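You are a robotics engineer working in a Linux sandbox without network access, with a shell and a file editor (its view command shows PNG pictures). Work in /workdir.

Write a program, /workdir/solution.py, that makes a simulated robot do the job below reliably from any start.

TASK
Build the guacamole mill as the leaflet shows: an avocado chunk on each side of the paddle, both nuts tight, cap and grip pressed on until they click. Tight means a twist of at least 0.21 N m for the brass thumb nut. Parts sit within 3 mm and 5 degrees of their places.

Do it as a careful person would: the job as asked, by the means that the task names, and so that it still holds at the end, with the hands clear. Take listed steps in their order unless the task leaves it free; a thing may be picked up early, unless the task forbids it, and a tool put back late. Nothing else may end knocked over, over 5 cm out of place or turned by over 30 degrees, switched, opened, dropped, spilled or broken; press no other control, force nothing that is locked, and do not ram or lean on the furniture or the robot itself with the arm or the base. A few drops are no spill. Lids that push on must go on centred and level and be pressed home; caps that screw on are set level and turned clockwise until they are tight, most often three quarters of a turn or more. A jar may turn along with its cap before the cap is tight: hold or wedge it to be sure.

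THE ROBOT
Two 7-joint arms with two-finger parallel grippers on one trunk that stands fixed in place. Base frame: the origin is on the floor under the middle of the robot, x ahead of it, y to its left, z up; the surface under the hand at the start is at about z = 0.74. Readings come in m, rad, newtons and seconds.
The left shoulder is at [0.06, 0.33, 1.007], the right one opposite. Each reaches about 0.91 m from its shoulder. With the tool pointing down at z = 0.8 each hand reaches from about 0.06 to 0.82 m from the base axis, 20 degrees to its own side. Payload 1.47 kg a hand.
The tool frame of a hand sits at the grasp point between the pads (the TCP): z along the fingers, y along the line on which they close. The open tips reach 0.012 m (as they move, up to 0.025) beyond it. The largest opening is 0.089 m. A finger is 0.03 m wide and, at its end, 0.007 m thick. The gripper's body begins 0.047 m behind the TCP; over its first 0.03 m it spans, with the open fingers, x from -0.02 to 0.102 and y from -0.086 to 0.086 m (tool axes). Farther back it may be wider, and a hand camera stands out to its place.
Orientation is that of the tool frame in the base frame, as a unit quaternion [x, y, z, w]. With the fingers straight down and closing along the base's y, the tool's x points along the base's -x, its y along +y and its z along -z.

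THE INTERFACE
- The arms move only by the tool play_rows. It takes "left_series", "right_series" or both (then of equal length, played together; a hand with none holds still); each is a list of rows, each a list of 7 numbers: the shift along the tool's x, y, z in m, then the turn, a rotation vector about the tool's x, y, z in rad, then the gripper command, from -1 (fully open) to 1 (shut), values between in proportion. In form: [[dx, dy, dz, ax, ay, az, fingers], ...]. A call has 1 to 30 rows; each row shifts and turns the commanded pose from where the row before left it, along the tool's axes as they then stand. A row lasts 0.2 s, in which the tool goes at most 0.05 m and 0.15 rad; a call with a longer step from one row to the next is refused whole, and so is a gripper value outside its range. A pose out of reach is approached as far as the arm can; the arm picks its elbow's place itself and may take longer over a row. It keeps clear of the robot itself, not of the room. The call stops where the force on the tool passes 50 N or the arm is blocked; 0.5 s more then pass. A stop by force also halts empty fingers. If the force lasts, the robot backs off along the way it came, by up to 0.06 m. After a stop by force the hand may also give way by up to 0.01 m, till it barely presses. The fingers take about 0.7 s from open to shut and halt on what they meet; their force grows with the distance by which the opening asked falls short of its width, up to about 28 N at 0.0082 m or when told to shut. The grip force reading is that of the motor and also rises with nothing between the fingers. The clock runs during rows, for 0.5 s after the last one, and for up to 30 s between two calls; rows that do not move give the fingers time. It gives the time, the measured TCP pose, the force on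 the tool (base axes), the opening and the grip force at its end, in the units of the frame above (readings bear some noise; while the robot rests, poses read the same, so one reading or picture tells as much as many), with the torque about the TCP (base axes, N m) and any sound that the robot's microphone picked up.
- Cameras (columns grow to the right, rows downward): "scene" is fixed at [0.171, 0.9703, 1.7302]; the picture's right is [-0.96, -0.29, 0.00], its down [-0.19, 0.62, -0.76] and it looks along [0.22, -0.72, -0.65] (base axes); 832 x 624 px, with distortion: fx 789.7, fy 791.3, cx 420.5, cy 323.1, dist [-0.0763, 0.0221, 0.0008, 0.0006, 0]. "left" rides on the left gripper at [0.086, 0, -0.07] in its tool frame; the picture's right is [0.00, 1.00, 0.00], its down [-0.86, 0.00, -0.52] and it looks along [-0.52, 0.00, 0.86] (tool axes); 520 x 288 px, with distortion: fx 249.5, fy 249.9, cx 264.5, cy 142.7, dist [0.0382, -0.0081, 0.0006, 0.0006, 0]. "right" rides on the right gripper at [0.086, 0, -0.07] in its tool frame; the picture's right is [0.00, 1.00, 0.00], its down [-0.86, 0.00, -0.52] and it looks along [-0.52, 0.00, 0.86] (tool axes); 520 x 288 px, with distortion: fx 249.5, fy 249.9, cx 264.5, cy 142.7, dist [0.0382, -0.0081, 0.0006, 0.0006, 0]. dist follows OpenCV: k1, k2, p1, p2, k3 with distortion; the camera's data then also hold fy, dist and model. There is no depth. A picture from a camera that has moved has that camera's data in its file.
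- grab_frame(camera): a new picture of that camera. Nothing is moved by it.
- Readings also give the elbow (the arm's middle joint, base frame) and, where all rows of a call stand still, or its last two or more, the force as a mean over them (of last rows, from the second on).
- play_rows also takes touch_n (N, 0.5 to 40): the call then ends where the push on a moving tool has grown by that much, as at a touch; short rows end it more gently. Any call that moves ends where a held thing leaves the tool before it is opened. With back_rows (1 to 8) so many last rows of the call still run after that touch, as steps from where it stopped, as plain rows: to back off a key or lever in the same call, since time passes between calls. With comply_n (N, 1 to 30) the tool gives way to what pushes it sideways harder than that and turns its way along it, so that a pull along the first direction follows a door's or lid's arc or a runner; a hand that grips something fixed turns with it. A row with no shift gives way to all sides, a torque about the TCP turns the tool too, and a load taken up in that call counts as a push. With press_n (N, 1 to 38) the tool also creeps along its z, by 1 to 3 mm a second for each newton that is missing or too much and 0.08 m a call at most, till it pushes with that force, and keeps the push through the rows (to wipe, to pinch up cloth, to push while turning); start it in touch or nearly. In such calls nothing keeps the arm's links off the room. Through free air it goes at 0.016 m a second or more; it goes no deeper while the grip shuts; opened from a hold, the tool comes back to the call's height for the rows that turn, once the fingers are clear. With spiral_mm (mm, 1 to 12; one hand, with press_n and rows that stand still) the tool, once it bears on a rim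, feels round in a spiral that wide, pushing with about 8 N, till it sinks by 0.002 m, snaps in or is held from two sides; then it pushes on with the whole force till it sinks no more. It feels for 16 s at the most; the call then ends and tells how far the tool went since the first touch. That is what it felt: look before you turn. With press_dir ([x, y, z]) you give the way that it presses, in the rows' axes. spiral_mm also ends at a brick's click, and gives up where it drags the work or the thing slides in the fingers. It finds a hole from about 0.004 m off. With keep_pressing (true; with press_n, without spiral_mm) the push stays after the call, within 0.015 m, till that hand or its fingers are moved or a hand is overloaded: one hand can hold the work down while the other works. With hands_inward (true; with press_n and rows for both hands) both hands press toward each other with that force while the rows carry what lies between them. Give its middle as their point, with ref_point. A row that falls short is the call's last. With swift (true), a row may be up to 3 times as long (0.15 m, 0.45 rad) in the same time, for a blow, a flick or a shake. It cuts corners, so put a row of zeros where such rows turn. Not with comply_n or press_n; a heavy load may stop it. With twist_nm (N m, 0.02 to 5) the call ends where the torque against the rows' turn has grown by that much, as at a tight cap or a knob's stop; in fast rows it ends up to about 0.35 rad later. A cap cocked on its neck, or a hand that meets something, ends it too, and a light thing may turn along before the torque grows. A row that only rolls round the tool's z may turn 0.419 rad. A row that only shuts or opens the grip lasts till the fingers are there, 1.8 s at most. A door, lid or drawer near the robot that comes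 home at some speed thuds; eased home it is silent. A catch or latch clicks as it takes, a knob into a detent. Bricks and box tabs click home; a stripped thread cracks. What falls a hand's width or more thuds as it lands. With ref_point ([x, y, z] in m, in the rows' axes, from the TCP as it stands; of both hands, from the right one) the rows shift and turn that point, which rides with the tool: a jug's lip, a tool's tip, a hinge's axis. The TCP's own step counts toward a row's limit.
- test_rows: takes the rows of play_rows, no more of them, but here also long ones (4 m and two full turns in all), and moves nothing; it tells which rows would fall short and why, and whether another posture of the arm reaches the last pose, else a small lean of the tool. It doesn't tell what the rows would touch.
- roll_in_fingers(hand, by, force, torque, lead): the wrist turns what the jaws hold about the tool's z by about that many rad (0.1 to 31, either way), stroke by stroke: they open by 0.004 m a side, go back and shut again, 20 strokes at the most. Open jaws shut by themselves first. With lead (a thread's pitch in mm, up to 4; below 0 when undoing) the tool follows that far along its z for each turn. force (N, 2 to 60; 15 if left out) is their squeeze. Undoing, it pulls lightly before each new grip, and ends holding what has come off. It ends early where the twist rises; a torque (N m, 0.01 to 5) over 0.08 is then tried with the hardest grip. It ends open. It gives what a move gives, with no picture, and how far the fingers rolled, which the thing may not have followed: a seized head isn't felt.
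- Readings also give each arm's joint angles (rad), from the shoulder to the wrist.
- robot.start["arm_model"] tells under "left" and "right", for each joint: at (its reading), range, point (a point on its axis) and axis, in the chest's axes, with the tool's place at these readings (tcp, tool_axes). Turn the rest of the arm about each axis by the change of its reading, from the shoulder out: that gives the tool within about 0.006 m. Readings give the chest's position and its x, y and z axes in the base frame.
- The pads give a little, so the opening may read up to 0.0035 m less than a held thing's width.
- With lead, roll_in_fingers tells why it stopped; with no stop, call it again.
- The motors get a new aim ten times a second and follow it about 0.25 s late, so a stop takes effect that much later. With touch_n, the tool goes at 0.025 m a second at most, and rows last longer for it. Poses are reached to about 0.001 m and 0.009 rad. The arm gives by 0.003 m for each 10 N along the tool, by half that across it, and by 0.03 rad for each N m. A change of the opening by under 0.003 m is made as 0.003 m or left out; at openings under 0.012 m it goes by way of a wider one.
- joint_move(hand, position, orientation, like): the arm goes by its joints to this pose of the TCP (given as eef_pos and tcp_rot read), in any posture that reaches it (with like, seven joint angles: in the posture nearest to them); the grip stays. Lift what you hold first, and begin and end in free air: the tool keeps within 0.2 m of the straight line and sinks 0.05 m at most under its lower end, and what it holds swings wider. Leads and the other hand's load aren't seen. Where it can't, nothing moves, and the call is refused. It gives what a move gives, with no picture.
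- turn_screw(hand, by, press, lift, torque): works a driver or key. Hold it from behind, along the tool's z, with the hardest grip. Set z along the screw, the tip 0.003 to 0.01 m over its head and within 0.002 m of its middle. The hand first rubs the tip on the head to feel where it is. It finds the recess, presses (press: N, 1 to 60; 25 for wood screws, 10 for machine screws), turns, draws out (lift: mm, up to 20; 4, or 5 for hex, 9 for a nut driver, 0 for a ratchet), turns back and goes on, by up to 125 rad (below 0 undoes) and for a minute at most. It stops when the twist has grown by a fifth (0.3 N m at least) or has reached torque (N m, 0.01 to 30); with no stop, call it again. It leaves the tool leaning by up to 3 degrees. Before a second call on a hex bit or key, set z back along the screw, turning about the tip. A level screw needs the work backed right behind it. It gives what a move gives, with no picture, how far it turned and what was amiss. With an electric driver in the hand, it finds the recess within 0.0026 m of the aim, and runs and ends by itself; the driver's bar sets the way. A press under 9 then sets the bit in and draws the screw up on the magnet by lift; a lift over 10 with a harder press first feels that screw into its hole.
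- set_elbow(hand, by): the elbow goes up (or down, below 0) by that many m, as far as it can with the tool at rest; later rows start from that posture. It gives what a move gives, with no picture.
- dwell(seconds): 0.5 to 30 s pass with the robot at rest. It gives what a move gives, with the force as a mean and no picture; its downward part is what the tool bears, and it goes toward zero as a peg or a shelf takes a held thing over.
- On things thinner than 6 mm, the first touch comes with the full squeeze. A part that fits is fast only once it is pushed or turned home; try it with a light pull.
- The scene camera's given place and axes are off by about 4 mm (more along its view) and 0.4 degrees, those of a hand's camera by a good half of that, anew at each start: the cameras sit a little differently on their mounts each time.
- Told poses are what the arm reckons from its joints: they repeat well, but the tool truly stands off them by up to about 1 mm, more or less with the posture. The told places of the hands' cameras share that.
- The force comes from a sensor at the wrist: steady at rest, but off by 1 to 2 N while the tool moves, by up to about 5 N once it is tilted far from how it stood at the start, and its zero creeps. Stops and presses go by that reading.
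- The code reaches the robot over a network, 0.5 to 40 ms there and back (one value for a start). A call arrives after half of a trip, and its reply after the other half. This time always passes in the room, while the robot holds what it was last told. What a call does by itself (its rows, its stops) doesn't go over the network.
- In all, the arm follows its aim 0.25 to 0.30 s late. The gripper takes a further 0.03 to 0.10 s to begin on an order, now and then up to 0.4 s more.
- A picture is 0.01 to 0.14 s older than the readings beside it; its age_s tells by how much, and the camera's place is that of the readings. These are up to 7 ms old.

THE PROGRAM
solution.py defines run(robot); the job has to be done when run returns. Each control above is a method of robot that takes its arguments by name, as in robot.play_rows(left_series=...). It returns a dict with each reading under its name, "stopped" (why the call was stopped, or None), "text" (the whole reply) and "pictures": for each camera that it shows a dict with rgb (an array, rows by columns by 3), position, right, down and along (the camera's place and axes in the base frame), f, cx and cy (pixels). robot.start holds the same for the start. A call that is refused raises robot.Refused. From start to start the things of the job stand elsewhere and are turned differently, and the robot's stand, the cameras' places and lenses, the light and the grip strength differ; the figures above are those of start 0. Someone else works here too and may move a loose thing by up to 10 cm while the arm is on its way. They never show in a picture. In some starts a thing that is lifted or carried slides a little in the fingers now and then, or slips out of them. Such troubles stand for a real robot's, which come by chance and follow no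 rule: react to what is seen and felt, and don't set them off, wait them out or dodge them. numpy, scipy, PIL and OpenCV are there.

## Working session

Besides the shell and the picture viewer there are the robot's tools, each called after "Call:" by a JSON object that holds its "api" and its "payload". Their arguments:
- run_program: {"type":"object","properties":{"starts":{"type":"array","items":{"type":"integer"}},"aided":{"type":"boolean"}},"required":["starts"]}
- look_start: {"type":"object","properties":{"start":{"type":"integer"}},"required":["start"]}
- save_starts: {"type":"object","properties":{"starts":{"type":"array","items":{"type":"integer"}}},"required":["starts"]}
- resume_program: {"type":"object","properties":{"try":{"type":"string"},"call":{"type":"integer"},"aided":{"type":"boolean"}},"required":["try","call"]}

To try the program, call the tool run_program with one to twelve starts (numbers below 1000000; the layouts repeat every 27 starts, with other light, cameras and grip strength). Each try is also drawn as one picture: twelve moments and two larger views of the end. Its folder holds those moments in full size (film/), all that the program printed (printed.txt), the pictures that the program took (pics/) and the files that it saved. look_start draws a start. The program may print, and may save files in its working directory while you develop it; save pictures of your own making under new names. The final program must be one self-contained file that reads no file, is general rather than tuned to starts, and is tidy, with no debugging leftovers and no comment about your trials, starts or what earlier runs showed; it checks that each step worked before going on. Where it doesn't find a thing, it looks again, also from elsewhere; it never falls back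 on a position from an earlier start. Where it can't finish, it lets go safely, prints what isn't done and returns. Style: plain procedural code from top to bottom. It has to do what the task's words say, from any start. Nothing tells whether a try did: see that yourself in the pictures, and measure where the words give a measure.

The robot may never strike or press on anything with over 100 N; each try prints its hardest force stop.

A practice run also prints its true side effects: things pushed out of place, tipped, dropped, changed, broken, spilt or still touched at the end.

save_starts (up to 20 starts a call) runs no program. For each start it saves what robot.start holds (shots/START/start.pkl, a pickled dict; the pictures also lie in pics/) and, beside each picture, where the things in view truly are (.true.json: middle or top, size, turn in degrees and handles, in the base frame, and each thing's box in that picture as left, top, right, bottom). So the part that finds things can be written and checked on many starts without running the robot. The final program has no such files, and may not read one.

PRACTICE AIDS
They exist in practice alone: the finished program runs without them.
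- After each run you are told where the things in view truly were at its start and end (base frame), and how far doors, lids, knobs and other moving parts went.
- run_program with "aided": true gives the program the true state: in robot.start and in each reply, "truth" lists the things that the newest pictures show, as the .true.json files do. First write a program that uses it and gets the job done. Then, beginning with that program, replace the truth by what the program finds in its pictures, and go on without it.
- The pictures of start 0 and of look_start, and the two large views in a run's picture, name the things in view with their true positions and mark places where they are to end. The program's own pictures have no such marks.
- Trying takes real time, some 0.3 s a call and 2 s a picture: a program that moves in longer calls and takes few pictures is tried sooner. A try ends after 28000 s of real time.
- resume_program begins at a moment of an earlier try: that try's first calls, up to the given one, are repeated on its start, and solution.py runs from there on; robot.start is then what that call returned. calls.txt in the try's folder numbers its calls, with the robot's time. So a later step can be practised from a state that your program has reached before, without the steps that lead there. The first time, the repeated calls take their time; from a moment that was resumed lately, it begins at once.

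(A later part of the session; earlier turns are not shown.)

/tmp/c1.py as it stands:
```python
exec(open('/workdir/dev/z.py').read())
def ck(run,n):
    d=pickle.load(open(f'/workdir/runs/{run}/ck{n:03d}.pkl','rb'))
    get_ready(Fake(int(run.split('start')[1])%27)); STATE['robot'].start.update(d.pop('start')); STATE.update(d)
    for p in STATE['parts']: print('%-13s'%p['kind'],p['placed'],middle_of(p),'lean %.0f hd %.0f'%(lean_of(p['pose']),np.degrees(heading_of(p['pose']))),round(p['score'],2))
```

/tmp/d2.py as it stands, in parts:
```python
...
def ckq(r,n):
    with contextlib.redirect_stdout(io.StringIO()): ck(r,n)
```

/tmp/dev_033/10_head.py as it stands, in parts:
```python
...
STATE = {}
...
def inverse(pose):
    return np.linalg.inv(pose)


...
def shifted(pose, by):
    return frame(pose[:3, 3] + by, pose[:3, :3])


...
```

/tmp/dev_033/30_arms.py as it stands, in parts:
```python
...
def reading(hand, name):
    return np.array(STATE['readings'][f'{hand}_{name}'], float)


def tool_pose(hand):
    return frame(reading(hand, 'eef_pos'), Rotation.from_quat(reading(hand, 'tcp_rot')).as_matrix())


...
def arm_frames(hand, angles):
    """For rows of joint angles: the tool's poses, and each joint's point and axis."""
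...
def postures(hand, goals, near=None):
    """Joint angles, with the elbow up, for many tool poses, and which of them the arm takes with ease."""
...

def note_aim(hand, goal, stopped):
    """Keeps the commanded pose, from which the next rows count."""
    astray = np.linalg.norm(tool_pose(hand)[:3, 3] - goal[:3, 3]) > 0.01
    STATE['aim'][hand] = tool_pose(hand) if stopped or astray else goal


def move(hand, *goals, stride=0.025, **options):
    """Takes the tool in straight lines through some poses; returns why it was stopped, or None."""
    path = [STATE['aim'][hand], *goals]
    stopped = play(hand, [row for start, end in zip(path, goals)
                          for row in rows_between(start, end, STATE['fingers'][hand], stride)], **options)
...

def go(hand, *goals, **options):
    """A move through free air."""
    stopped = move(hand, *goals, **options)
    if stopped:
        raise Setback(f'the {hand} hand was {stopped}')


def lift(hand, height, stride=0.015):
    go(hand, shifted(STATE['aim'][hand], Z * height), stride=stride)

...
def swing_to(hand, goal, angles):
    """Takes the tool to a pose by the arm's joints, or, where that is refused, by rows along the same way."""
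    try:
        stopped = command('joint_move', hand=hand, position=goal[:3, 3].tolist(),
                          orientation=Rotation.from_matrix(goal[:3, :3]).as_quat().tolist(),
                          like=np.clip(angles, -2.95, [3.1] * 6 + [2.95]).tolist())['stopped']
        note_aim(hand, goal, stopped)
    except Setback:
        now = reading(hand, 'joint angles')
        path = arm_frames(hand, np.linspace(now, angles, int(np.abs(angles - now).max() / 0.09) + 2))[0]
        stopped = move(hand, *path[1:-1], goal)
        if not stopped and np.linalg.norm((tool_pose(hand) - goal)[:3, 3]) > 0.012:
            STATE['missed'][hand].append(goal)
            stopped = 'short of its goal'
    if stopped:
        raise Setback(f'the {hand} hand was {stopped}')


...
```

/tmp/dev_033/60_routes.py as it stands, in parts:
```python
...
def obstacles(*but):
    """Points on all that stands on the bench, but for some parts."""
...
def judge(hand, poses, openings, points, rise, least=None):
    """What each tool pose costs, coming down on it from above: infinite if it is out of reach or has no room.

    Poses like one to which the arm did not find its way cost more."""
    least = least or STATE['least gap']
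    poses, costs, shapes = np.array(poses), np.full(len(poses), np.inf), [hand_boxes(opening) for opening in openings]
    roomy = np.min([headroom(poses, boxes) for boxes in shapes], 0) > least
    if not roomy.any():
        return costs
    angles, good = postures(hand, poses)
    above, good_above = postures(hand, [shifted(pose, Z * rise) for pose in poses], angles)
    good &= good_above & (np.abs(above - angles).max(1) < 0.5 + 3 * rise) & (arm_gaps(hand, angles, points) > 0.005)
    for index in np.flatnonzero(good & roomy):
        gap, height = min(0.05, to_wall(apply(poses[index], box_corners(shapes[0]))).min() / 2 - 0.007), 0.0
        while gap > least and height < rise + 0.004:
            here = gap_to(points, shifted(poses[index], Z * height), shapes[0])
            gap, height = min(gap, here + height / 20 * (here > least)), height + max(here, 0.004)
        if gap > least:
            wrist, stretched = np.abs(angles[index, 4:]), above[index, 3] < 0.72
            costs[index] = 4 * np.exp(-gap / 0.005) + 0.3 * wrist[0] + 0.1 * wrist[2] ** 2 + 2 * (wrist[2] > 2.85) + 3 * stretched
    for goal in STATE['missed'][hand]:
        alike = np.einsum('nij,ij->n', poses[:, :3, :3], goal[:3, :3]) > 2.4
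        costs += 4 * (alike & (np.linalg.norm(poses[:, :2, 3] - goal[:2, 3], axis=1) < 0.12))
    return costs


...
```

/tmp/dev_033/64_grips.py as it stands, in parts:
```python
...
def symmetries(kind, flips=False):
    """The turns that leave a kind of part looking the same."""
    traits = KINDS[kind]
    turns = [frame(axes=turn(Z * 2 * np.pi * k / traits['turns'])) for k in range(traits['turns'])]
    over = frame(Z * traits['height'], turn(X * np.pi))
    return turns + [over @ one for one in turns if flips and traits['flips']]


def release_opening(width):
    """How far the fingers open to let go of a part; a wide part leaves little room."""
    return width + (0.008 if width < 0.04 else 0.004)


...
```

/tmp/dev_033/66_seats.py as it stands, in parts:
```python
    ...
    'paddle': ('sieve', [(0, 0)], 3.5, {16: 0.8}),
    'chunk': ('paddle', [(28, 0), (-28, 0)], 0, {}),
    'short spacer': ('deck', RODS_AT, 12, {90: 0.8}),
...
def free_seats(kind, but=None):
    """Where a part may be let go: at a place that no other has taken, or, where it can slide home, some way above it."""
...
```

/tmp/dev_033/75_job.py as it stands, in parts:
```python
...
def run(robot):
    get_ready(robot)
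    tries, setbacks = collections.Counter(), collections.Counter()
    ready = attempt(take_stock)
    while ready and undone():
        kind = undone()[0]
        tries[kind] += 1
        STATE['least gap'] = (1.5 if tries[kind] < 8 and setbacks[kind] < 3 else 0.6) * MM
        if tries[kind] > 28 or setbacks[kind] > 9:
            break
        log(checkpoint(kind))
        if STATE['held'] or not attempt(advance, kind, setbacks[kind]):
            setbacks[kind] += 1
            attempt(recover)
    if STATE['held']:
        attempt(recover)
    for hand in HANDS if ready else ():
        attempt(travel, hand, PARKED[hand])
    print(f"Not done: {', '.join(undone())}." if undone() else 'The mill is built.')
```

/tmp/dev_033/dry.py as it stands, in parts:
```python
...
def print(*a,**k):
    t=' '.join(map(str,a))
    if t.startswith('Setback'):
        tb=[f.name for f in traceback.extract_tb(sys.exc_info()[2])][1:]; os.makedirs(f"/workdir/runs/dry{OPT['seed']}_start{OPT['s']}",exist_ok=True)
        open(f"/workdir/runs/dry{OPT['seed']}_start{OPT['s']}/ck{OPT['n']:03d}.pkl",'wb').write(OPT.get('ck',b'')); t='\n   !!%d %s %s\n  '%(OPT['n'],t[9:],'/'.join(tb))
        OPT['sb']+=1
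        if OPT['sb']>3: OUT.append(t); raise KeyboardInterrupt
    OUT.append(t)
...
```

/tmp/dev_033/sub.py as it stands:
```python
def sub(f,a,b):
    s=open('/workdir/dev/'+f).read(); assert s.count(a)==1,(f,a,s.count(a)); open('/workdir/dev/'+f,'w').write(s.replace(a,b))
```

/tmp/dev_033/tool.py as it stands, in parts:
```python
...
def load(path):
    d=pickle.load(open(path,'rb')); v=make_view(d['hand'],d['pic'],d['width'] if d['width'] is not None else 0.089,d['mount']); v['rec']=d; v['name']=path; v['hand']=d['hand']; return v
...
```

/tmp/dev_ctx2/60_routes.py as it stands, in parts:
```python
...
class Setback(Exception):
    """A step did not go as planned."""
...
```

```bash
cd /workdir; python3 - <<'E'
exec(open('/workdir/dev/sub.py').read())
sub('30_arms.py','''def go(hand, *goals, **options):
    """A move through free air."""
    stopped = move(hand, *goals, **options)
    if stopped:
        raise Setback(f'the {hand} hand was {stopped}')
''','''def go(hand, *goals, **options):
    """A move through free air. A goal to which the arm does not find its way is kept in mind."""
    stopped = move(hand, *goals, **options)
    if not stopped and np.linalg.norm((tool_pose(hand) - goals[-1])[:3, 3]) > 0.015:
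        STATE['missed'][hand].append(goals[-1])
        stopped = 'short of its goal'
    if stopped:
        raise Setback(f'the {hand} hand was {stopped}')
''')
sub('30_arms.py','''        note_aim(hand, goal, stopped)
    except Setback:
        now = reading(hand, 'joint angles')
        path = arm_frames(hand, np.linspace(now, angles, int(np.abs(angles - now).max() / 0.09) + 2))[0]
        stopped = move(hand, *path[1:-1], goal)
        if not stopped and np.linalg.norm((tool_pose(hand) - goal)[:3, 3]) > 0.012:
            STATE['missed'][hand].append(goal)
            stopped = 'short of its goal'
    if stopped:
''','''    except Setback:
        now = reading(hand, 'joint angles')
        path = arm_frames(hand, np.linspace(now, angles, int(np.abs(angles - now).max() / 0.09) + 2))[0]
        return go(hand, *path[1:-1], goal)
    note_aim(hand, goal, stopped)
    if stopped:
''')
sub('60_routes.py','costs += 4 * (alike &','costs += 7 * (alike &')
sub('66_seats.py',"[(28, 0), (-28, 0)]","[(27.5, 0), (-27.5, 0)]")
sub('75_job.py',"setbacks[kind] < 3 else","setbacks[kind] < 2 else")
E
sed -n 160,175p runs/033_start346/log.txt | cut -c1-300; sed -n 236,280p runs/033_start346/log.txt | cut -c1-230; cat dev/build.sh
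```

```text
 174.9 #94 play r  [ 0.5772 -0.2213  1.0176] F [1.6, 1.0, 4.3] T [-0.31, 0.26, -0.06] w 0.0184 28.1  
 174.9 peck [-0.9 -0.3  0. ] [-0.4981 -0.3077 -0.    ] -0.1 [ 0.5 -0.2  5.9]
 176.6 #95 play r  [ 0.5769 -0.2233  1.0162] F [-0.5, -0.9, 2.2] T [-0.42, 0.36, -0.05] w 0.0184 27.9  
 176.6 peck [ 0.6 -0.6  0. ] [ 1.9018  0.1431 -0.    ] -1.3 [-1.6 -2.1  3.8]
 178.4 #96 play r  [ 0.5781 -0.2217  1.0177] F [1.7, 1.4, 5.0] T [-0.25, 0.24, -0.05] w 0.0184 28.1  
 178.4 peck [-1.2  0.6  0. ] [-0.6027  0.6716 -0.    ] 0.0 [0.6 0.2 6.6]
 180.1 #97 play r  [ 0.5771 -0.2235  1.0162] F [-1.3, -0.5, 2.5] T [-0.39, 0.4, -0.06] w 0.0184 28.1  
 180.1 peck [0.6 0.9 0. ] [ 1.9367  0.302  -0.    ] -1.3 [-2.4 -1.7  4.1]
 181.8 #98 play r  [ 0.5769 -0.223   1.0164] F [-0.5, -1.3, 2.3] T [-0.44, 0.37, -0.05] w 0.0184 27.6  
 181.8 peck [ 0.6 -0.6  0. ] [ 1.6668  0.0007 -0.    ] -1.1 [-1.6 -2.5  3.9]
 183.6 #99 play r  [ 0.5776 -0.2201  1.0178] F [1.5, 1.6, 4.7] T [-0.32, 0.25, -0.04] w 0.0184 27.5  
 183.6 peck [-1.8 -0.3  0. ] [-1.7371 -0.5626 -0.    ] 0.1 [0.4 0.4 6.3]
 185.3 #100 play r  [ 0.5775 -0.2235  1.0164] F [-1.2, 0.5, 2.6] T [-0.32, 0.44, -0.1] w 0.0184 27.7  
 185.3 peck [0.6 0.9 0. ] [ 1.6492  0.5181 -0.    ] -1.1 [-2.3 -0.7  4.2]
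 187.0 #101 play r  [ 0.5769 -0.2208  1.0176] F [0.4, 1.3, 4.8] T [-0.33, 0.35, -0.08] w 0.0184 27.4  
 187.0 peck [-0.3 -1.2  0. ] [-0.5838 -1.0857 -0.    ] 0.0 [-0.7  0.1  6.4]
 244.1 #137 play r  [ 0.5264 -0.1505  1.0528] F [-0.1, -0.6, 0.1] T [0.09, 0.0, 0.05] w 0.0276 0.0  
 244.9 #138 join r  [ 0.5397 -0.1403  1.0627] F [0.0, -0.7, 0.1] T [0.09, 0.01, 0.06] w 0.028 0.1  
 251.5 #139 play r {'touch_n': 8} [ 0.5406 -0.1405  0.9166] F [0.4, -0.6, 0.1] T [0.08, 0.07, 0.05] w 0.0276 0.2  
 253.2 #140 play r {'touch_n': 8} [ 0.5411 -0.1402  0.887 ] F [0.0, -0.7, 0.1] T [0.1, 0.02, 0.05] w 0.0276 0.2  
 253.2 #141 look right
 253.2 measure base 0.97 [ 0.5774 -0.1403  0.752 ] [ 0.0003  0.0001 -0.    ] 4.7
 253.2 measure long spacer 0.73 [ 0.5702 -0.049   0.7739] [-0.0004  0.     -0.    ] 19.7
 253.2 measure long spacer 0.0 [ 0.6024 -0.2207  0.774 ] [0. 0. 0.] 64.7
 253.2 off long spacer 0.0209 0.0
 253.2 route False 2
 259.3 #142 join r  [ 0.6535 -0.2001  0.8959] F [0.9, 0.3, -0.8] T [-0.1, 0.1, -0.08] w 0.028 0.1  
 260.9 #143 join r  [ 0.611  -0.2022  0.8998] F [1.2, 1.1, -1.4] T [-0.23, 0.2, -0.06] w 0.028 0.0  
 261.9 #144 play r  [ 0.6111 -0.2021  0.9003] F [1.5, 1.1, -1.3] T [-0.24, 0.23, -0.09] w 0.0416 0.1  
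 262.8 #145 play r  [ 0.611  -0.2021  0.8845] F [1.6, 1.1, -1.1] T [-0.22, 0.22, -0.09] w 0.0416 0.1  
 264.7 #146 play r {'touch_n': 4} [ 0.6112 -0.203   0.8605] F [1.5, 1.0, -1.1] T [-0.21, 0.22, -0.08] w 0.0416 0.1  
 266.7 #147 play r {'touch_n': 4} [ 0.6111 -0.2021  0.8399] F [1.2, 1.0, -1.2] T [-0.21, 0.19, -0.06] w 0.0416 0.1  
 267.8 #148 play r  [ 0.6111 -0.203   0.8402] F [1.3, 1.1, -1.4] T [-0.24, 0.22, -0.07] w 0.0 20.6  
 268.9 #149 play r  [ 0.6111 -0.2024  0.8403] F [1.5, 0.8, -1.2] T [-0.2, 0.22, -0.09] w 0.0416 0.1  
 268.9 SETBACK the fingers did not close on the long spacer as they should 
 268.9 #150 look right
 268.9 #151 look left
 268.9 ===== long spacer checkpoint 151 real 99279
 268.9 route False 2
 271.2 #152 play r  [ 0.6113 -0.2019  0.9654] F [1.5, 1.0, -1.7] T [-0.24, 0.25, -0.11] w 0.0416 0.1  
 272.9 #153 join r  [ 0.6473 -0.1904  0.9713] F [0.8, 0.1, -0.3] T [-0.03, 0.1, -0.05] w 0.0416 0.1  
 274.7 #154 join r  [ 0.54   -0.1402  0.9633] F [-0.1, -1.2, 0.2] T [0.15, 0.02, 0.1] w 0.0416 0.1  
 278.2 #155 play r {'touch_n': 8} [ 0.5399 -0.1403  0.8879] F [0.2, -0.9, 0.2] T [0.13, 0.04, 0.07] w 0.0416 0.0  
 278.2 #156 look right
 278.2 measure base 0.97 [ 0.5776 -0.1402  0.7519] [ 0.0002  0.0002 -0.    ] 4.6
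 278.2 measure long spacer 0.72 [ 0.5702 -0.0487  0.7739] [-0.0002  0.0002 -0.    ] 19.6
 278.2 measure long spacer 0.0 [ 0.6026 -0.2206  0.7739] [0. 0. 0.] 64.6
 278.2 off long spacer 0.0209 0.0
 278.2 route False 2
 286.7 #157 play r  [ 0.5397 -0.1404  1.0126] F [0.2, -0.9, 0.1] T [0.13, 0.02, 0.07] w 0.0416 0.1  
 288.3 #158 join r  [ 0.6302 -0.1712  0.9893] F [0.4, 0.0, -0.7] T [-0.03, 0.05, -0.02] w 0.0416 0.1  
 290.0 #159 join r  [ 0.6115 -0.2019  0.9498] F [1.1, 1.1, -1.6] T [-0.25, 0.2, -0.05] w 0.0416 0.0  
 292.7 #160 play r {'touch_n': 8} [ 0.6109 -0.2029  0.9002] F [1.5, 0.9, -1.0] T [-0.18, 0.21, -0.09] w 0.0416 0.0  
 293.6 #161 play r  [ 0.6112 -0.2027  0.885 ] F [1.5, 0.8, -1.7] T [-0.23, 0.25, -0.1] w 0.0416 0.1  
 295.6 #162 play r {'touch_n': 4} [ 0.6114 -0.2023  0.86  ] F [1.7, 0.9, -1.4] T [-0.21, 0.26, -0.12] w 0.0416 0.0  
 297.5 #163 play r {'touch_n': 4} [ 0.6115 -0.2023  0.8402] F [1.2, 1.2, -1.1] T [-0.22, 0.18, -0.05] w 0.0416 0.0  
 298.6 #164 play r  [ 0.6116 -0.2022  0.8403] F [1.3, 1.0, -1.2] T [-0.21, 0.2, -0.07] w 0.0 22.8  
 299.8 #165 play r  [ 0.6116 -0.2022  0.8403] F [1.2, 0.9, -1.2] T [-0.2, 0.19, -0.06] w 0.042 0.1  
 299.8 SETBACK the fingers did not close on the long spacer as they should 
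 299.8 #166 look right
 299.8 #167 look left
#!/bin/bash
# usage: [CK=runs/x/ckNNN.pkl] build.sh [extra files...]   (no extras = final build)
cd /workdir; cat dev/[1-7][0-9]_*.py "$@" > solution.py
if [ $# -gt 0 ]; then python3 - <<P >> solution.py
import base64,zlib
ck="$CK"
print('\nRESUME =', (base64.b64encode(zlib.compress(open(ck,'rb').read())).decode(), int(ck[-7:-4])) if ck else None)
P
else python3 - <<'P'
import re
s=''.join(l for l in open('solution.py') if not re.match(r'\s*(log|peek)\(',l))
open('solution.py','w').write(re.sub(r'\n{4,}','\n\n\n',s))
P
fi
python3 -m py_compile solution.py && wc -l solution.py; python3 -m pyflakes solution.py 2>/dev/null
```

```bash
cd /workdir; sed -n 118,159p runs/033_start346/log.txt | cut -c1-300; sed -n 190,236p runs/033_start346/log.txt | cut -c1-330
```

```text
 137.7 #67 play r  [ 0.6267 -0.6035  0.8634] F [-0.1, 0.1, -0.7] T [-0.03, -0.05, -0.01] w 0.0284 0.1  
 137.7 #68 look right
 137.7 close look long spacer [(0.87, array([ 0.6586, -0.6231,  0.75  ]), 90)]
 137.7 way round long spacer [ 0.6586 -0.6231  0.75  ] 90 [ 0.097  -0.9953 -0.0056] -84 None
 137.7 plan right 3.16 0.041999999999999996 tool lean 45
 137.7 route True 2
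 143.4 #69 join r  [ 0.656  -0.5951  0.8555] F [1.1, 0.7, -1.0] T [-0.16, 0.11, -0.12] w 0.0284 0.1  
 144.3 #70 play r  [ 0.6559 -0.5951  0.8305] F [0.8, 1.0, -1.7] T [-0.26, 0.09, -0.11] w 0.0284 0.0  
 145.2 #71 play r  [ 0.6559 -0.5952  0.8307] F [1.1, 0.8, -1.4] T [-0.22, 0.11, -0.12] w 0.0424 0.0  
 145.2 #72 look right
 145.2 hover long spacer 0.63 [ 0.     -0.0001  0.    ] 90
 146.3 #73 play r  [ 0.6563 -0.5959  0.816 ] F [1.2, 0.7, -1.2] T [-0.19, 0.12, -0.13] w 0.0424 0.1  
 148.3 #74 play r {'touch_n': 4} [ 0.6564 -0.5958  0.7908] F [1.0, 0.8, -1.3] T [-0.21, 0.11, -0.11] w 0.0424 0.1  
 150.2 #75 play r {'touch_n': 4} [ 0.6561 -0.5949  0.7711] F [1.2, 0.7, -1.4] T [-0.21, 0.12, -0.13] w 0.0424 0.0  
 151.3 #76 play r  [ 0.6562 -0.5949  0.7711] F [1.5, 0.6, -1.3] T [-0.2, 0.13, -0.14] w 0.0184 27.7  
 151.3 #77 look right
 151.3 in hand 0.74 [-0.0001 -0.     -0.0002] [-0. -0.  0.] [0.69]
 152.7 #78 play r  [ 0.6562 -0.5953  0.7836] F [0.9, 0.8, -1.5] T [-0.21, 0.1, -0.1] w 0.0184 28.3  
 154.0 #79 play r  [ 0.6559 -0.5955  0.8308] F [1.1, 0.9, -1.9] T [-0.26, 0.11, -0.13] w 0.0184 28.0  
 154.0 route False 2
 156.5 #80 play r  [ 0.6558 -0.5952  0.8798] F [1.0, 1.2, -2.0] T [-0.29, 0.11, -0.12] w 0.0184 28.1  
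 158.1 #81 join r  [ 0.7068 -0.5365  0.9436] F [1.2, 1.2, -1.7] T [-0.27, 0.13, -0.14] w 0.0184 28.5  
 159.6 #82 join r  [ 0.7097 -0.4414  0.9911] F [1.4, 1.0, -1.8] T [-0.26, 0.16, -0.13] w 0.0184 27.3  
 161.2 #83 join r  [ 0.6641 -0.3292  1.0202] F [1.5, 1.2, -1.7] T [-0.26, 0.21, -0.12] w 0.0184 27.4  
 162.8 #84 join r  [ 0.575  -0.2235  1.0347] F [1.2, 1.1, -1.9] T [-0.24, 0.23, -0.06] w 0.0184 27.8  
 162.8 #85 look right
 162.8 in hand 1.0 [ 0.002   0.0001 -0.0006] [ 0.  -1.8  0. ] [0.95 0.89 0.49 0.46 0.9 ]
 163.9 #86 play r {'touch_n': 8} [ 0.575  -0.224   1.0284] F [1.1, 1.2, -1.6] T [-0.24, 0.2, -0.04] w 0.0184 28.1  
 165.0 #87 play r  [ 0.5762 -0.2233  1.0256] F [1.1, 1.0, -1.6] T [-0.22, 0.19, -0.03] w 0.0184 27.5  
 165.0 line [0.0012 0.0008 0.1844] [ 0.304   0.0438 -0.1036]
 166.1 #88 play r  [ 0.5762 -0.2233  1.0231] F [1.1, 0.9, -1.6] T [-0.21, 0.21, -0.05] w 0.0184 27.8  
 166.1 line [0.0008 0.0007 0.1819] [ 0.2514  0.4312 -0.0575]
 166.8 #89 play r  [ 0.5762 -0.2234  1.0232] F [1.0, 1.1, -1.7] T [-0.24, 0.21, -0.03] w 0.0184 28.1  {'right hand out of reach, approached as far as the arm can': 'row 1 (row 1: joint 4 at its end (1 is at the shoulder); short by 0.003 m and 0.017 rad)'}
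 166.8 line [0.0008 0.0006 0.1821] [ 0.2151  0.4104 -0.1498]
 168.7 #90 play r {'touch_n': 4} [ 0.5767 -0.2225  1.0178] F [1.0, 1.3, -1.0] T [-0.24, 0.18, -0.02] w 0.0184 27.2 stopped in row 7 (right hand): TOUCH {'stopped in row 7 (right hand)': "the force on the tool changed by as much as was asked; the commanded pose now lies on the row's line, as far alon
 168.7 height 0.1766 [0.0013 0.0015] True
 169.9 #91 play r {'touch_n': 4} [ 0.5772 -0.2224  1.0178] F [0.8, 1.1, -0.9] T [-0.25, 0.19, -0.02] w 0.0184 27.5 stopped in row 4 (right hand): TOUCH {'right hand out of reach, approached as far as the arm can': 'row 4 (row 4: joint 4 at its end (1 is at the shoulder); short by 0.005 m and 0.0 rad
 169.9 height 0.1767 [0.0018 0.0016] True
 171.4 #92 play r  [ 0.5776 -0.2221  1.0178] F [0.1, 1.2, 4.5] T [-0.34, 0.36, -0.07] w 0.0184 28.0  
 171.4 peck [0. 0. 0.] [-0.1127  0.1811 -0.    ] 0.1 [-1.   0.   6.1]
 173.2 #93 play r  [ 0.5768 -0.2235  1.0164] F [-0.4, -0.6, 1.7] T [-0.38, 0.38, -0.07] w 0.0184 28.1  
 173.2 peck [0.9 0.  0. ] [ 1.911  0.11  -0.   ] -1.2 [-1.5 -1.8  3.3]
 201.5 #109 play r  [ 0.5793 -0.222   1.0178] F [1.3, 1.6, 3.7] T [-0.3, 0.23, -0.02] w 0.0184 28.3  
 201.5 peck [-1.5  1.5  0. ] [-1.0069  1.7384 -0.    ] 0.1 [0.2 0.4 5.3]
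 203.4 #110 play r  [ 0.5766 -0.2235  1.0163] F [-0.3, -0.4, 0.8] T [-0.43, 0.38, -0.06] w 0.0184 27.9  
 203.4 peck [ 1.5 -1.2  0. ] [ 2.0112 -0.0631 -0.    ] -1.3 [-1.4 -1.6  2.4]
 204.6 #111 play r {'touch_n': 4} [ 0.577  -0.2233  1.0127] F [-0.3, -1.5, -1.2] T [-0.36, 0.31, -0.06] w 0.0184 27.5  {'right hand out of reach, approached as far as the arm can': 'row 3 (row 3: joint 4 at its end (1 is at the shoulder); short by 0.005 m and 0.0 rad)'}
 205.7 #112 play r {'touch_n': 4} [ 0.5784 -0.2227  1.0059] F [-0.6, -2.3, -0.8] T [-0.43, 0.35, -0.06] w 0.0184 27.9  {'right hand out of reach, approached as far as the arm can': 'row 3 (row 3: joint 4 at its end (1 is at the shoulder); short by 0.005 m and 0.0 rad)'}
 205.7 height 0.1651 [0.0013 0.0008] False
 207.0 #113 play r {'touch_n': 9} [ 0.5809 -0.2215  0.9945] F [0.5, -1.7, -1.4] T [-0.34, 0.24, -0.02] w 0.0184 27.7  {'right hand out of reach, approached as far as the arm can': 'row 4 (row 4: joint 4 at its end (1 is at the shoulder); short by 0.005 m and 0.0 rad)'}
 208.3 #114 play r {'touch_n': 9} [ 0.5832 -0.2214  0.9827] F [0.0, -4.2, 0.0] T [-0.42, 0.23, -0.03] w 0.0184 28.4  {'right hand out of reach, approached as far as the arm can': 'row 4 (row 4: joint 4 at its end (1 is at the shoulder); short by 0.005 m and 0.0 rad)'}
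 208.3 height 0.1421 [0.0056 0.0018] False
 209.7 #115 play r {'touch_n': 9} [ 0.5858 -0.2209  0.9723] F [0.9, -5.1, 0.5] T [-0.47, 0.17, 0.01] w 0.0184 27.9  {'right hand out of reach, approached as far as the arm can': 'row 4 (row 4: joint 4 at its end (1 is at the shoulder); short by 0.005 m and 0.0 rad)'}
 211.0 #116 play r {'touch_n': 9} [ 0.5872 -0.2205  0.962 ] F [-0.6, -5.4, 1.9] T [-0.36, 0.11, -0.02] w 0.0184 28.3  {'right hand out of reach, approached as far as the arm can': 'row 4 (row 4: joint 4 at its end (1 is at the shoulder); short by 0.005 m and 0.0 rad)'}
 211.0 height 0.1214 [0.0093 0.0027] False
 212.3 #117 play r {'touch_n': 9} [ 0.5892 -0.219   0.9495] F [-1.2, -4.2, 1.2] T [-0.31, 0.1, -0.01] w 0.0184 28.1  {'right hand out of reach, approached as far as the arm can': 'row 4 (row 4: joint 4 at its end (1 is at the shoulder); short by 0.005 m and 0.0 rad)'}
 214.5 #118 play r {'touch_n': 9} [ 0.5901 -0.2179  0.9399] F [-1.1, -4.3, 1.3] T [-0.28, 0.08, -0.04] w 0.0184 27.8  
 214.5 height 0.0993 [0.0118 0.0057] False
 215.4 #119 play r {'touch_n': 9} [ 0.5904 -0.2178  0.9365] F [-1.0, -4.1, 1.4] T [-0.29, 0.07, -0.01] w 0.0184 27.4  {'right hand out of reach, approached as far as the arm can': 'row 2 (row 2: joint 4 at its end (1 is at the shoulder); short by 0.005 m and 0.0 rad)'}
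 216.1 #120 play r {'touch_n': 9} [ 0.5906 -0.2177  0.9345] F [-0.8, -4.5, 1.6] T [-0.35, 0.01, -0.01] w 0.0184 27.3  
 216.1 height 0.094 [0.012  0.0057] False
 217.7 #121 play r {'touch_n': 9} [ 0.5924 -0.2169  0.9188] F [-0.9, -5.5, 1.3] T [-0.28, 0.07, -0.03] w 0.0184 27.8  {'right hand out of reach, approached as far as the arm can': 'row 5 (row 5: joint 4 at its end (1 is at the shoulder); short by 0.005 m and 0.0 rad)'}
 218.4 #122 play r {'touch_n': 9} [ 0.5931 -0.2168  0.9178] F [-1.1, -4.1, 1.3] T [-0.3, 0.05, -0.05] w 0.0184 27.9  
 218.4 height 0.0774 [0.014  0.0065] False
 220.2 #123 play r {'touch_n': 9} [ 0.5941 -0.2157  0.8984] F [-1.0, -4.1, 1.7] T [-0.33, -0.04, -0.04] w 0.0184 28.1  {'right hand out of reach, approached as far as the arm can': 'row 6 (row 6: joint 4 at its end (1 is at the shoulder); short by 0.005 m and 0.0 rad)'}
 220.2 height 0.0581 [0.0149 0.0075] False
 222.1 #124 play r {'touch_n': 9} [ 0.5958 -0.2138  0.8744] F [0.2, -2.0, 0.6] T [-0.34, 0.06, -0.05] w 0.0184 27.8  {'right hand out of reach, approached as far as the arm can': 'row 7 (row 7: joint 4 at its end (1 is at the shoulder); short by 0.005 m and 0.0 rad)'}
 222.1 height 0.0342 [0.0162 0.0093] False
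 225.8 #125 play r {'touch_n': 9} [ 0.5976 -0.2128  0.8393] F [1.1, -1.9, 0.0] T [-0.24, 0.2, -0.03] w 0.0188 27.9 stopped in row 14 (right hand): TOUCH {'stopped in row 14 (right hand)': "the force on the tool changed by as much as was asked; the commanded pose now lies on the row's line, as far along as the tool got"}
 225.8 height -0.0008 [0.0177 0.01  ] True
 225.8 rod [ 0.  -3.1  1.6] 2
 226.7 #126 play r  [ 0.5975 -0.2111  0.8392] F [1.4, 0.8, -1.0] T [-0.17, 0.21, -0.07] w 0.0276 0.0  
 228.2 #127 play r  [ 0.5978 -0.2114  0.859 ] F [1.4, 1.0, -1.2] T [-0.2, 0.24, -0.06] w 0.028 0.1  
 229.8 #128 play r  [ 0.5979 -0.2118  0.9465] F [1.5, 1.2, -1.4] T [-0.25, 0.26, -0.07] w 0.028 0.0  {'right hand out of reach, approached as far as the arm can': 'row 5 (row 5: the arm is stretched; short by 0.01 m and 0.0 rad)'}
 229.8 ===== long spacer checkpoint 128 real 99230
 229.8 route False 2
 232.2 #129 join r  [ 0.6506 -0.1201  0.9715] F [0.7, 0.2, -1.1] T [-0.1, 0.04, -0.05] w 0.028 0.1  
 234.1 #130 join r  [ 0.5271 -0.1505  0.938 ] F [0.5, -0.6, 0.4] T [0.1, 0.08, 0.05] w 0.0276 0.1  
 236.8 #131 play r {'touch_n': 8} [ 0.527  -0.15    0.8875] F [0.5, -0.6, 0.2] T [0.09, 0.07, 0.05] w 0.0276 0.0  
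 236.8 #132 look right
 236.8 measure base 0.15 [ 0.5683 -0.1454  0.7519] [0.004  0.0045 0.    ] -0.8
 236.8 route True 2
 238.8 #133 play r  [ 0.5262 -0.1503  1.063 ] F [0.1, -0.7, -0.1] T [0.09, 0.0, 0.05] w 0.028 0.0  
 239.5 #134 join r  [ 0.5276 -0.15    1.0527] F [0.0, -0.5, 0.1] T [0.07, 0.02, 0.05] w 0.0276 0.2  
 240.3 #135 play r  [ 0.5275 -0.15    1.0279] F [0.2, -0.3, 0.1] T [0.05, 0.03, 0.03] w 0.028 0.0  
 240.3 #136 look right
 240.3 mill again 0.96 [0.0129 0.0095 0.0001] 4.7
 240.3 route True 2
 244.1 #137 play r  [ 0.5264 -0.1505  1.0528] F [-0.1, -0.6, 0.1] T [0.09, 0.0, 0.05] w 0.0276 0.0  
```

```bash
cd /workdir; sed -n 280,330p runs/033_start346/log.txt | cut -c1-200; head -c 1500 runs/033_start346/calls.txt; cat /tmp/d2.py; python3 - <<'E'
import pickle
d=pickle.load(open('/workdir/shots/0/start.pkl','rb')); print(d['arm_model']['right']['range'])
E
```

```text
 299.8 #167 look left
 299.8 ===== long spacer checkpoint 167 real 99322
 299.8 route False 2
 302.0 #168 play r  [ 0.6111 -0.2024  0.965 ] F [1.4, 0.1, -1.8] T [-0.18, 0.22, -0.1] w 0.042 0.1  
 303.8 #169 join r  [ 0.6481 -0.1889  0.9714] F [0.8, 0.2, -0.7] T [-0.07, 0.1, -0.05] w 0.042 0.2  
 305.5 #170 join r  [ 0.5401 -0.1409  0.9631] F [-0.1, -0.6, 0.1] T [0.09, 0.0, 0.05] w 0.042 0.0  
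 309.0 #171 play r {'touch_n': 8} [ 0.5406 -0.1408  0.8871] F [-0.1, -0.7, 0.1] T [0.1, 0.0, 0.05] w 0.042 0.1  
 309.0 #172 look right
 309.0 measure base 0.94 [ 0.5774 -0.1404  0.7519] [-0.0001 -0.0002 -0.    ] 4.6
 309.0 measure long spacer 0.74 [ 0.5702 -0.0488  0.7739] [ 0.0001  0.0001 -0.    ] 19.6
 309.0 measure long spacer 0.0 [ 0.6025 -0.2208  0.7739] [0. 0. 0.] 64.6
 309.0 off long spacer 0.0209 0.0
 309.0 ===== bowl checkpoint 172 real 99334
 309.0 route True 2
 311.1 #173 play r  [ 0.5399 -0.1407  1.0632] F [0.5, -0.8, 0.9] T [0.12, 0.12, 0.06] w 0.042 0.1  
 312.8 #174 join r  [ 0.5518 -0.3705  1.0438] F [0.1, -0.7, 0.0] T [0.11, 0.01, 0.06] w 0.042 0.1  
 318.4 #175 play r {'touch_n': 8} [ 0.5524 -0.3703  0.9176] F [0.0, -0.7, 0.4] T [0.1, 0.01, 0.07] w 0.042 0.0  
 318.4 #176 look right
 318.4 close look bowl [(0.94, array([ 0.5897, -0.3696,  0.78  ]), 0)]
 318.4 way round bowl [ 0.5897 -0.3696  0.78  ] 0 [-0. -0.  1.] -1 None
 318.4 plan right 0.94 0.027999999999999997 tool lean 15
 318.4 route True 2
 322.2 #177 play r  [ 0.5522 -0.3706  1.0424] F [0.0, -0.4, 0.1] T [0.05, 0.0, 0.04] w 0.042 0.1  
 324.4 #178 join r  [ 0.6233 -0.3154  1.0517] F [0.5, 0.3, -0.7] T [-0.05, 0.09, 0.0] w 0.042 0.1  
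 331.0 #179 play r {'touch_n': 8} [ 0.624  -0.3144  0.9051] F [0.5, 0.5, -0.8] T [-0.08, 0.08, 0.0] w 0.042 0.1  
 332.9 #180 play r {'touch_n': 8} [ 0.6241 -0.3141  0.8759] F [0.5, 0.6, -0.4] T [-0.1, 0.08, 0.01] w 0.042 0.0  
 333.8 #181 play r  [ 0.6241 -0.3141  0.8758] F [0.5, 0.4, -0.7] T [-0.08, 0.09, 0.0] w 0.028 0.0  
 333.8 #182 look right
 333.8 hover bowl 0.52 [ 0.      0.     -0.0002] 0
 334.8 #183 play r  [ 0.6237 -0.3143  0.8609] F [0.4, 0.5, -0.7] T [-0.1, 0.07, 0.0] w 0.028 0.0  
 336.7 #184 play r {'touch_n': 4} [ 0.6242 -0.3141  0.8367] F [0.4, 0.7, -0.4] T [-0.1, 0.08, 0.0] w 0.028 0.0  
 338.6 #185 play r {'touch_n': 4} [ 0.6238 -0.3142  0.8161] F [0.3, 0.5, -0.6] T [-0.09, 0.07, 0.0] w 0.028 0.0  
 339.8 #186 play r  [ 0.6238 -0.3143  0.8161] F [0.3, 0.2, -0.3] T [-0.04, 0.09, 0.0] w 0.0064 27.9  
 339.8 #187 look right
 339.8 in hand 0.42 [ 0.0005 -0.0001 -0.0005] [ 0.2 -0.3 -0.1] [0.18]
 341.1 #188 play r  [ 0.6237 -0.3141  0.8281] F [0.2, 0.5, -2.5] T [0.0, -0.01, 0.01] w 0.0064 27.8  
 342.4 #189 play r  [ 0.6237 -0.3141  0.8763] F [0.5, 0.5, -2.3] T [0.0, 0.02, 0.0] w 0.0064 27.7  
 342.4 route True 2
 344.9 #190 play r  [ 0.6243 -0.3142  1.1006] F [0.7, 0.5, -2.7] T [0.0, 0.06, -0.01] w 0.0064 27.5  
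 347.3 #191 join r  [ 0.5142 -0.1287  1.0976] F [0.3, -0.3, -2.0] T [0.08, 0.13, 0.02] w 0.0064 27.3  
 353.9 #192 play r {'touch_n': 8} [ 0.5138 -0.1287  0.9481] F [0.0, -0.1, -1.6] T [0.05, 0.11, 0.01] w 0.0064 28.2  
 356.4 #193 play r {'touch_n': 8} [ 0.5136 -0.1287  0.8985] F [0.1, -0.2, -1.8] T [0.05, 0.12, 0.01] w 0.0064 27.5  
 356.4 #194 look right
 356.4 in hand 0.58 [ 0.0002 -0.0001 -0.0005] [ 0.  -0.3  0.1] [0.4  0.34 0.26 0.15 0.35]
 359.4 #195 play r {'touch_n': 8} [ 0.514  -0.1283  0.8554] F [-0.1, -0.3, -1.9] T [0.07, 0.08, 0.02] w 0.0064 28.0  
 360.5 #196 play r  [ 0.5141 -0.1285  0.8509] F [0.3, -0.4, -1.6] T [0.09, 0.14, 0.01] w 0.0064 27.8  
 360.5 line [-0.0007  0.0004  0.0114] [ 0.255   0.2393 -0.1333]
 361.3 #197 play r  [ 0.5144 -0.1294  0.8493] F [0.1, -0.2, -1.6] T [0.06, 0.11, 0.01] w 0.0064 27.7  
 361.3 line [ 0.0002 -0.0004  0.0104] [-0.1817 -0.2178  0.3829]
 362.2 #198 play r  [ 0.515 -0.128  0.847] F [-0.1, -0.2, -1.7] T [0.07, 0.09, 0.01] w 0.0064 28.2  
 362.2 line [0.0005 0.0005 0.0079] [-0.105  -0.062  -0.0991]
1 1.1 s play_rows
2 1.8 s play_rows
3 5.2 s joint_move
4 10.6 s joint_move
5 10.6 s grab_frame
6 14.0 s joint_move
7 14.0 s grab_frame
8 15.6 s joint_move
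9 15.6 s grab_frame
10 16.7 s play_rows
11 21.6 s joint_move
12 22.4 s play_rows
13 22.4 s grab_frame
14 24.1 s joint_move
15 24.1 s grab_frame
16 27.0 s joint_move
17 30.5 s joint_move
18 30.5 s grab_frame
19 31.5 s play_rows
20 36.4 s joint_move
21 37.1 s play_rows
22 37.1 s grab_frame
23 51.6 s joint_move
24 54.0 s joint_move
25 59.8 s play_rows
26 59.8 s grab_frame
27 64.2 s play_rows
28 66.1 s joint_move
29 72.7 s play_rows
30 72.7 s grab_frame
31 74.4 s play_rows
32 76.9 s joint_move
33 78.8 s play_rows
34 79.9 s play_rows
35 79.9 s grab_frame
36 80.9 s play_rows
37 82.8 s play_rows
38 84.8 s play_rows
39 85.9 s play_rows
40 85.9 s grab_frame
41 87.3 s play_rows
42 88.6 s play_rows
43 91.6 s play_rows
44 92.5 s joint_move
45 94.2 s joint_move
46 95.1 s joint_move
47 96.0 s joint_move
48 101.5 s play_rows
49 101.5 s grab_frame
50 103.5 s play_rows
51 104.5 s play_rows
52 105.4 s play_rows
53 106.1 s play_rows
54 112.6 s play_rows
55 114.6 s play_rows
56 115.5 s play_rows
57 116.4 s play_rows
58 117.4 s play_rows
59 118.9 s play_rows
60 120.6 s play_rows
61 122.5 s joint_move
62 129.1 s play_rows
63 130.6 s play_rows
64 130.6 s grab_frame
65 132.7 s play_rows
66 135.2 s joint_move
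67 137.7 s play_rows
68 137.7 s grab_frame
69 143.4 s joint_move
70 144.3 s play_rows
71 145.2 s play_rows
72 145.2 s grab_frame
73 146.3 s pexec(open('/tmp/d1.py').read().split("if __name__")[0])
import io,contextlib
def ckq(r,n):
    with contextlib.redirect_stdout(io.StringIO()): ck(r,n)
[[-3.05433, 3.05433], [-2.02458, 2.05949], [-3.05433, 3.05433], [-0.05236, 3.15905], [-3.05433, 3.05433], [-1.65806, 3.10669], [-3.05433, 3.05433]]
```

```bash
cd /workdir; cat /tmp/d1.py | head -30; ls runs/033_start346/ck* | head; python3 - <<'E'
exec(open('/tmp/d2.py').read())
ckq('033_start346',128)
print(reading('right','joint angles'), tool_pose('right'))
T=tool_pose('right')
for z in (0.84,0.9,0.95,1.0,1.035):
    G=T.copy(); G[:3,3]=[0.576,-0.2233,z]
    a,g=postures('right',[G]); 
    P,pts,ax=arm_frames('right',a)
    print(z,a[0].round(2),g, np.linalg.norm(pts[0,5]-pts[0,1]).round(3))
for j4 in np.arange(-0.05,1.2,0.1):
    a=np.array([[0,0,0,j4,0,1,0]]); P,pts,ax=arm_frames('right',a); print(round(j4,2),np.linalg.norm(pts[0,5]-pts[0,1]).round(4),end=' | ')
E
```

```text
exec(open('/tmp/c1.py').read())
import re,time
INV={v:k for k,v in NAMES.items()}
def drops():
    out=[]
    for d in sorted(glob.glob('runs/030_*')):
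        cur=None
        for l in open(d+'/log.txt'):
            m=re.search(r'DROP (.*?) \[(.*?)\]',l)
            if m: cur={'run':d[5:],'kind':m[1],'at':np.array(m[2].split(),float),'search':[],'after':[],'res':None}; out.append(cur); key='search'
            elif cur and cur['res'] is None:
                m=re.search(r'#(\d+) look',l)
                if m: cur[key].append(int(m[1]))
                m=re.search(r'fallen .* checkpoint (\d+)',l)
                if m: cur['ck']=int(m[1]); key='after'
                if 'RECOVERED' in l: cur['res']='OK'
                if 'SETBACK' in l: cur['res']=l.split('SETBACK')[1].strip()[:30]
    return out
def truth_of(D):
    T=[]
    for n in D['search']+D['after'][:2]:
        for t in pickle.load(open(f"runs/{D['run']}/v{n:03d}.pkl",'rb'))['truth'] or []:
            if t['name']==INV[D['kind']]: T.append(t)
    T=[t for t in T if np.linalg.norm(np.array(t['centre'][:2])-D['at'][:2])<0.14]
    return min(T,key=lambda t:np.linalg.norm(np.array(t['centre'][:2])-D['at'][:2]),default=None)
def best_crop(D,c,r=0.06,S=200):
    best=None
    for n in D['search']+D['after'][:2]:
        v=at(D['run'],n)
        if visible(v,np.array([c]))[0]:
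runs/033_start346/ck022.pkl
runs/033_start346/ck060.pkl
runs/033_start346/ck064.pkl
runs/033_start346/ck1017.pkl
runs/033_start346/ck1048.pkl
runs/033_start346/ck1051.pkl
runs/033_start346/ck1072.pkl
runs/033_start346/ck1086.pkl
runs/033_start346/ck1089.pkl
runs/033_start346/ck128.pkl
[ 0.344  1.203  0.51   0.339 -0.925  2.328 -0.721] [[ 0.3414  0.8488 -0.4037  0.5979]
 [ 0.6134 -0.5266 -0.5886 -0.2118]
 [-0.7122 -0.0467 -0.7004  0.9465]
 [ 0.      0.      0.      1.    ]]
0.84 [ 0.4   0.92  0.    1.12 -0.41  1.8  -0.59] [ True] 0.608
0.9 [ 0.4   0.86  0.    1.05 -0.42  1.92 -0.63] [ True] 0.615
0.95 [ 0.41  0.84  0.    0.94 -0.44  2.03 -0.68] [ True] 0.626
1.0 [ 0.42  0.87  0.    0.75 -0.47  2.18 -0.76] [ True] 0.639
1.035 [ 0.43  1.03  0.    0.39 -0.55  2.37 -0.88] [False] 0.649
-0.05 0.6326 | 0.05 0.639 | 0.15 0.6438 | 0.25 0.647 | 0.35 0.6486 | 0.45 0.6486 | 0.55 0.647 | 0.65 0.6438 | 0.75 0.639 | 0.85 0.6326 | 0.95 0.6246 | 1.05 0.6151 | 1.15 0.6041 | 
```

```bash
cd /workdir; python3 - <<'E'
exec(open('/tmp/d2.py').read())
import pickle
ckq('033_start346',64)
r=pickle.load(open('runs/033_start346/v085.pkl','rb'))
r0=pickle.load(open('runs/033_start346/v077.pkl','rb'))
STATE['parts']=r0['parts']; held=r0['held']
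part=[p for p in STATE['parts'] if p is held['part']][0]
grip={'pose':inverse(held['pose']),'width':held['width']}
pts=obstacles(part)
for seat in free_seats('long spacer'):
    poses=[seat['pose']@one@grip['pose'] for one in symmetries('long spacer')]
    c=judge('right',poses,[release_opening(grip['width']),grip['width']],pts,seat['rise'])+seat['cost']
    a,g=postures('right',poses); b,g2=postures('right',[shifted(p,Z*seat['rise']) for p in poses],a)
    print(seat['short'],seat['rise'],c.round(1)); print('   j4',b[:,3].round(2)); print('   z',[tuple(p[:2,2].round(1)) for p,k in zip(poses,c) if k<9])
E
```

```text
0.0 0.19499999999999998 [inf inf inf inf 0.7 inf inf inf 0.9 1.  inf inf inf inf inf inf inf inf 0.9 0.8 inf 1.6 inf inf]
   j4 [0.77 0.48 0.67 0.17 0.75 1.17 1.47 1.73 1.96 2.15 1.82 1.99 2.03 2.57 2.02 1.88 1.67 2.02 1.8  1.55 1.27 0.9  0.55 0.05]
   z [(np.float64(-0.4), np.float64(-0.6)), (np.float64(0.4), np.float64(-0.6)), (np.float64(0.5), np.float64(-0.5)), (np.float64(-0.0), np.float64(0.7)), (np.float64(-0.2), np.float64(0.7)), (np.float64(-0.5), np.float64(0.5))]
0.02 0.175 [inf inf inf inf 0.8 2.1 inf 2.1 1.  1.1 inf inf inf inf inf inf 1.1 1.  1.  0.9 0.8 0.8 inf inf]
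   j4 [0.47 0.51 0.52 0.29 0.75 1.17 1.47 1.73 1.96 2.15 1.82 1.99 2.03 2.57 2.02 1.88 2.21 2.02 1.8  1.55 1.27 0.9  0.55 0.72]
   z [(np.float64(-0.4), np.float64(-0.6)), (np.float64(-0.2), np.float64(-0.7)), (np.float64(0.2), np.float64(-0.7)), (np.float64(0.4), np.float64(-0.6)), (np.float64(0.5), np.float64(-0.5)), (np.float64(0.4), np.float64(0.6)), (np.float64(0.2), np.float64(0.7)), (np.float64(-0.0), np.float64(0.7)), (np.float64(-0.2), np.float64(0.7)), (np.float64(-0.4), np.float64(0.6)), (np.float64(-0.5), np.float64(0.5))]
0.04 0.15499999999999997 [inf inf inf inf 0.9 0.9 inf 1.1 1.1 1.2 inf inf inf inf inf inf 1.2 1.1 1.1 1.  0.9 0.9 inf inf]
   j4 [0.53 0.56 0.69 0.22 0.75 1.17 1.47 1.73 1.96 2.15 1.82 1.99 2.03 2.57 2.02 1.88 2.21 2.02 1.8  1.55 1.27 0.9  0.55 0.61]
   z [(np.float64(-0.4), np.float64(-0.6)), (np.float64(-0.2), np.float64(-0.7)), (np.float64(0.2), np.float64(-0.7)), (np.float64(0.4), np.float64(-0.6)), (np.float64(0.5), np.float64(-0.5)), (np.float64(0.4), np.float64(0.6)), (np.float64(0.2), np.float64(0.7)), (np.float64(-0.0), np.float64(0.7)), (np.float64(-0.2), np.float64(0.7)), (np.float64(-0.4), np.float64(0.6)), (np.float64(-0.5), np.float64(0.5))]
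0.06 0.13499999999999998 [inf inf inf inf 1.  1.  1.1 1.2 1.2 1.3 1.4 inf inf inf inf inf 1.3 1.2 1.2 1.1 1.1 1.  inf inf]
   j4 [0.6  0.55 0.67 0.14 0.75 1.17 1.47 1.73 1.96 2.15 2.31 1.99 2.03 2.02 2.02 1.88 2.21 2.02 1.8  1.55 1.27 0.9  0.22 0.32]
   z [(np.float64(-0.4), np.float64(-0.6)), (np.float64(-0.2), np.float64(-0.7)), (np.float64(0.0), np.float64(-0.7)), (np.float64(0.2), np.float64(-0.7)), (np.float64(0.4), np.float64(-0.6)), (np.float64(0.5), np.float64(-0.5)), (np.float64(0.6), np.float64(-0.4)), (np.float64(0.4), np.float64(0.6)), (np.float64(0.2), np.float64(0.7)), (np.float64(-0.0), np.float64(0.7)), (np.float64(-0.2), np.float64(0.7)), (np.float64(-0.4), np.float64(0.6)), (np.float64(-0.5), np.float64(0.5))]
```

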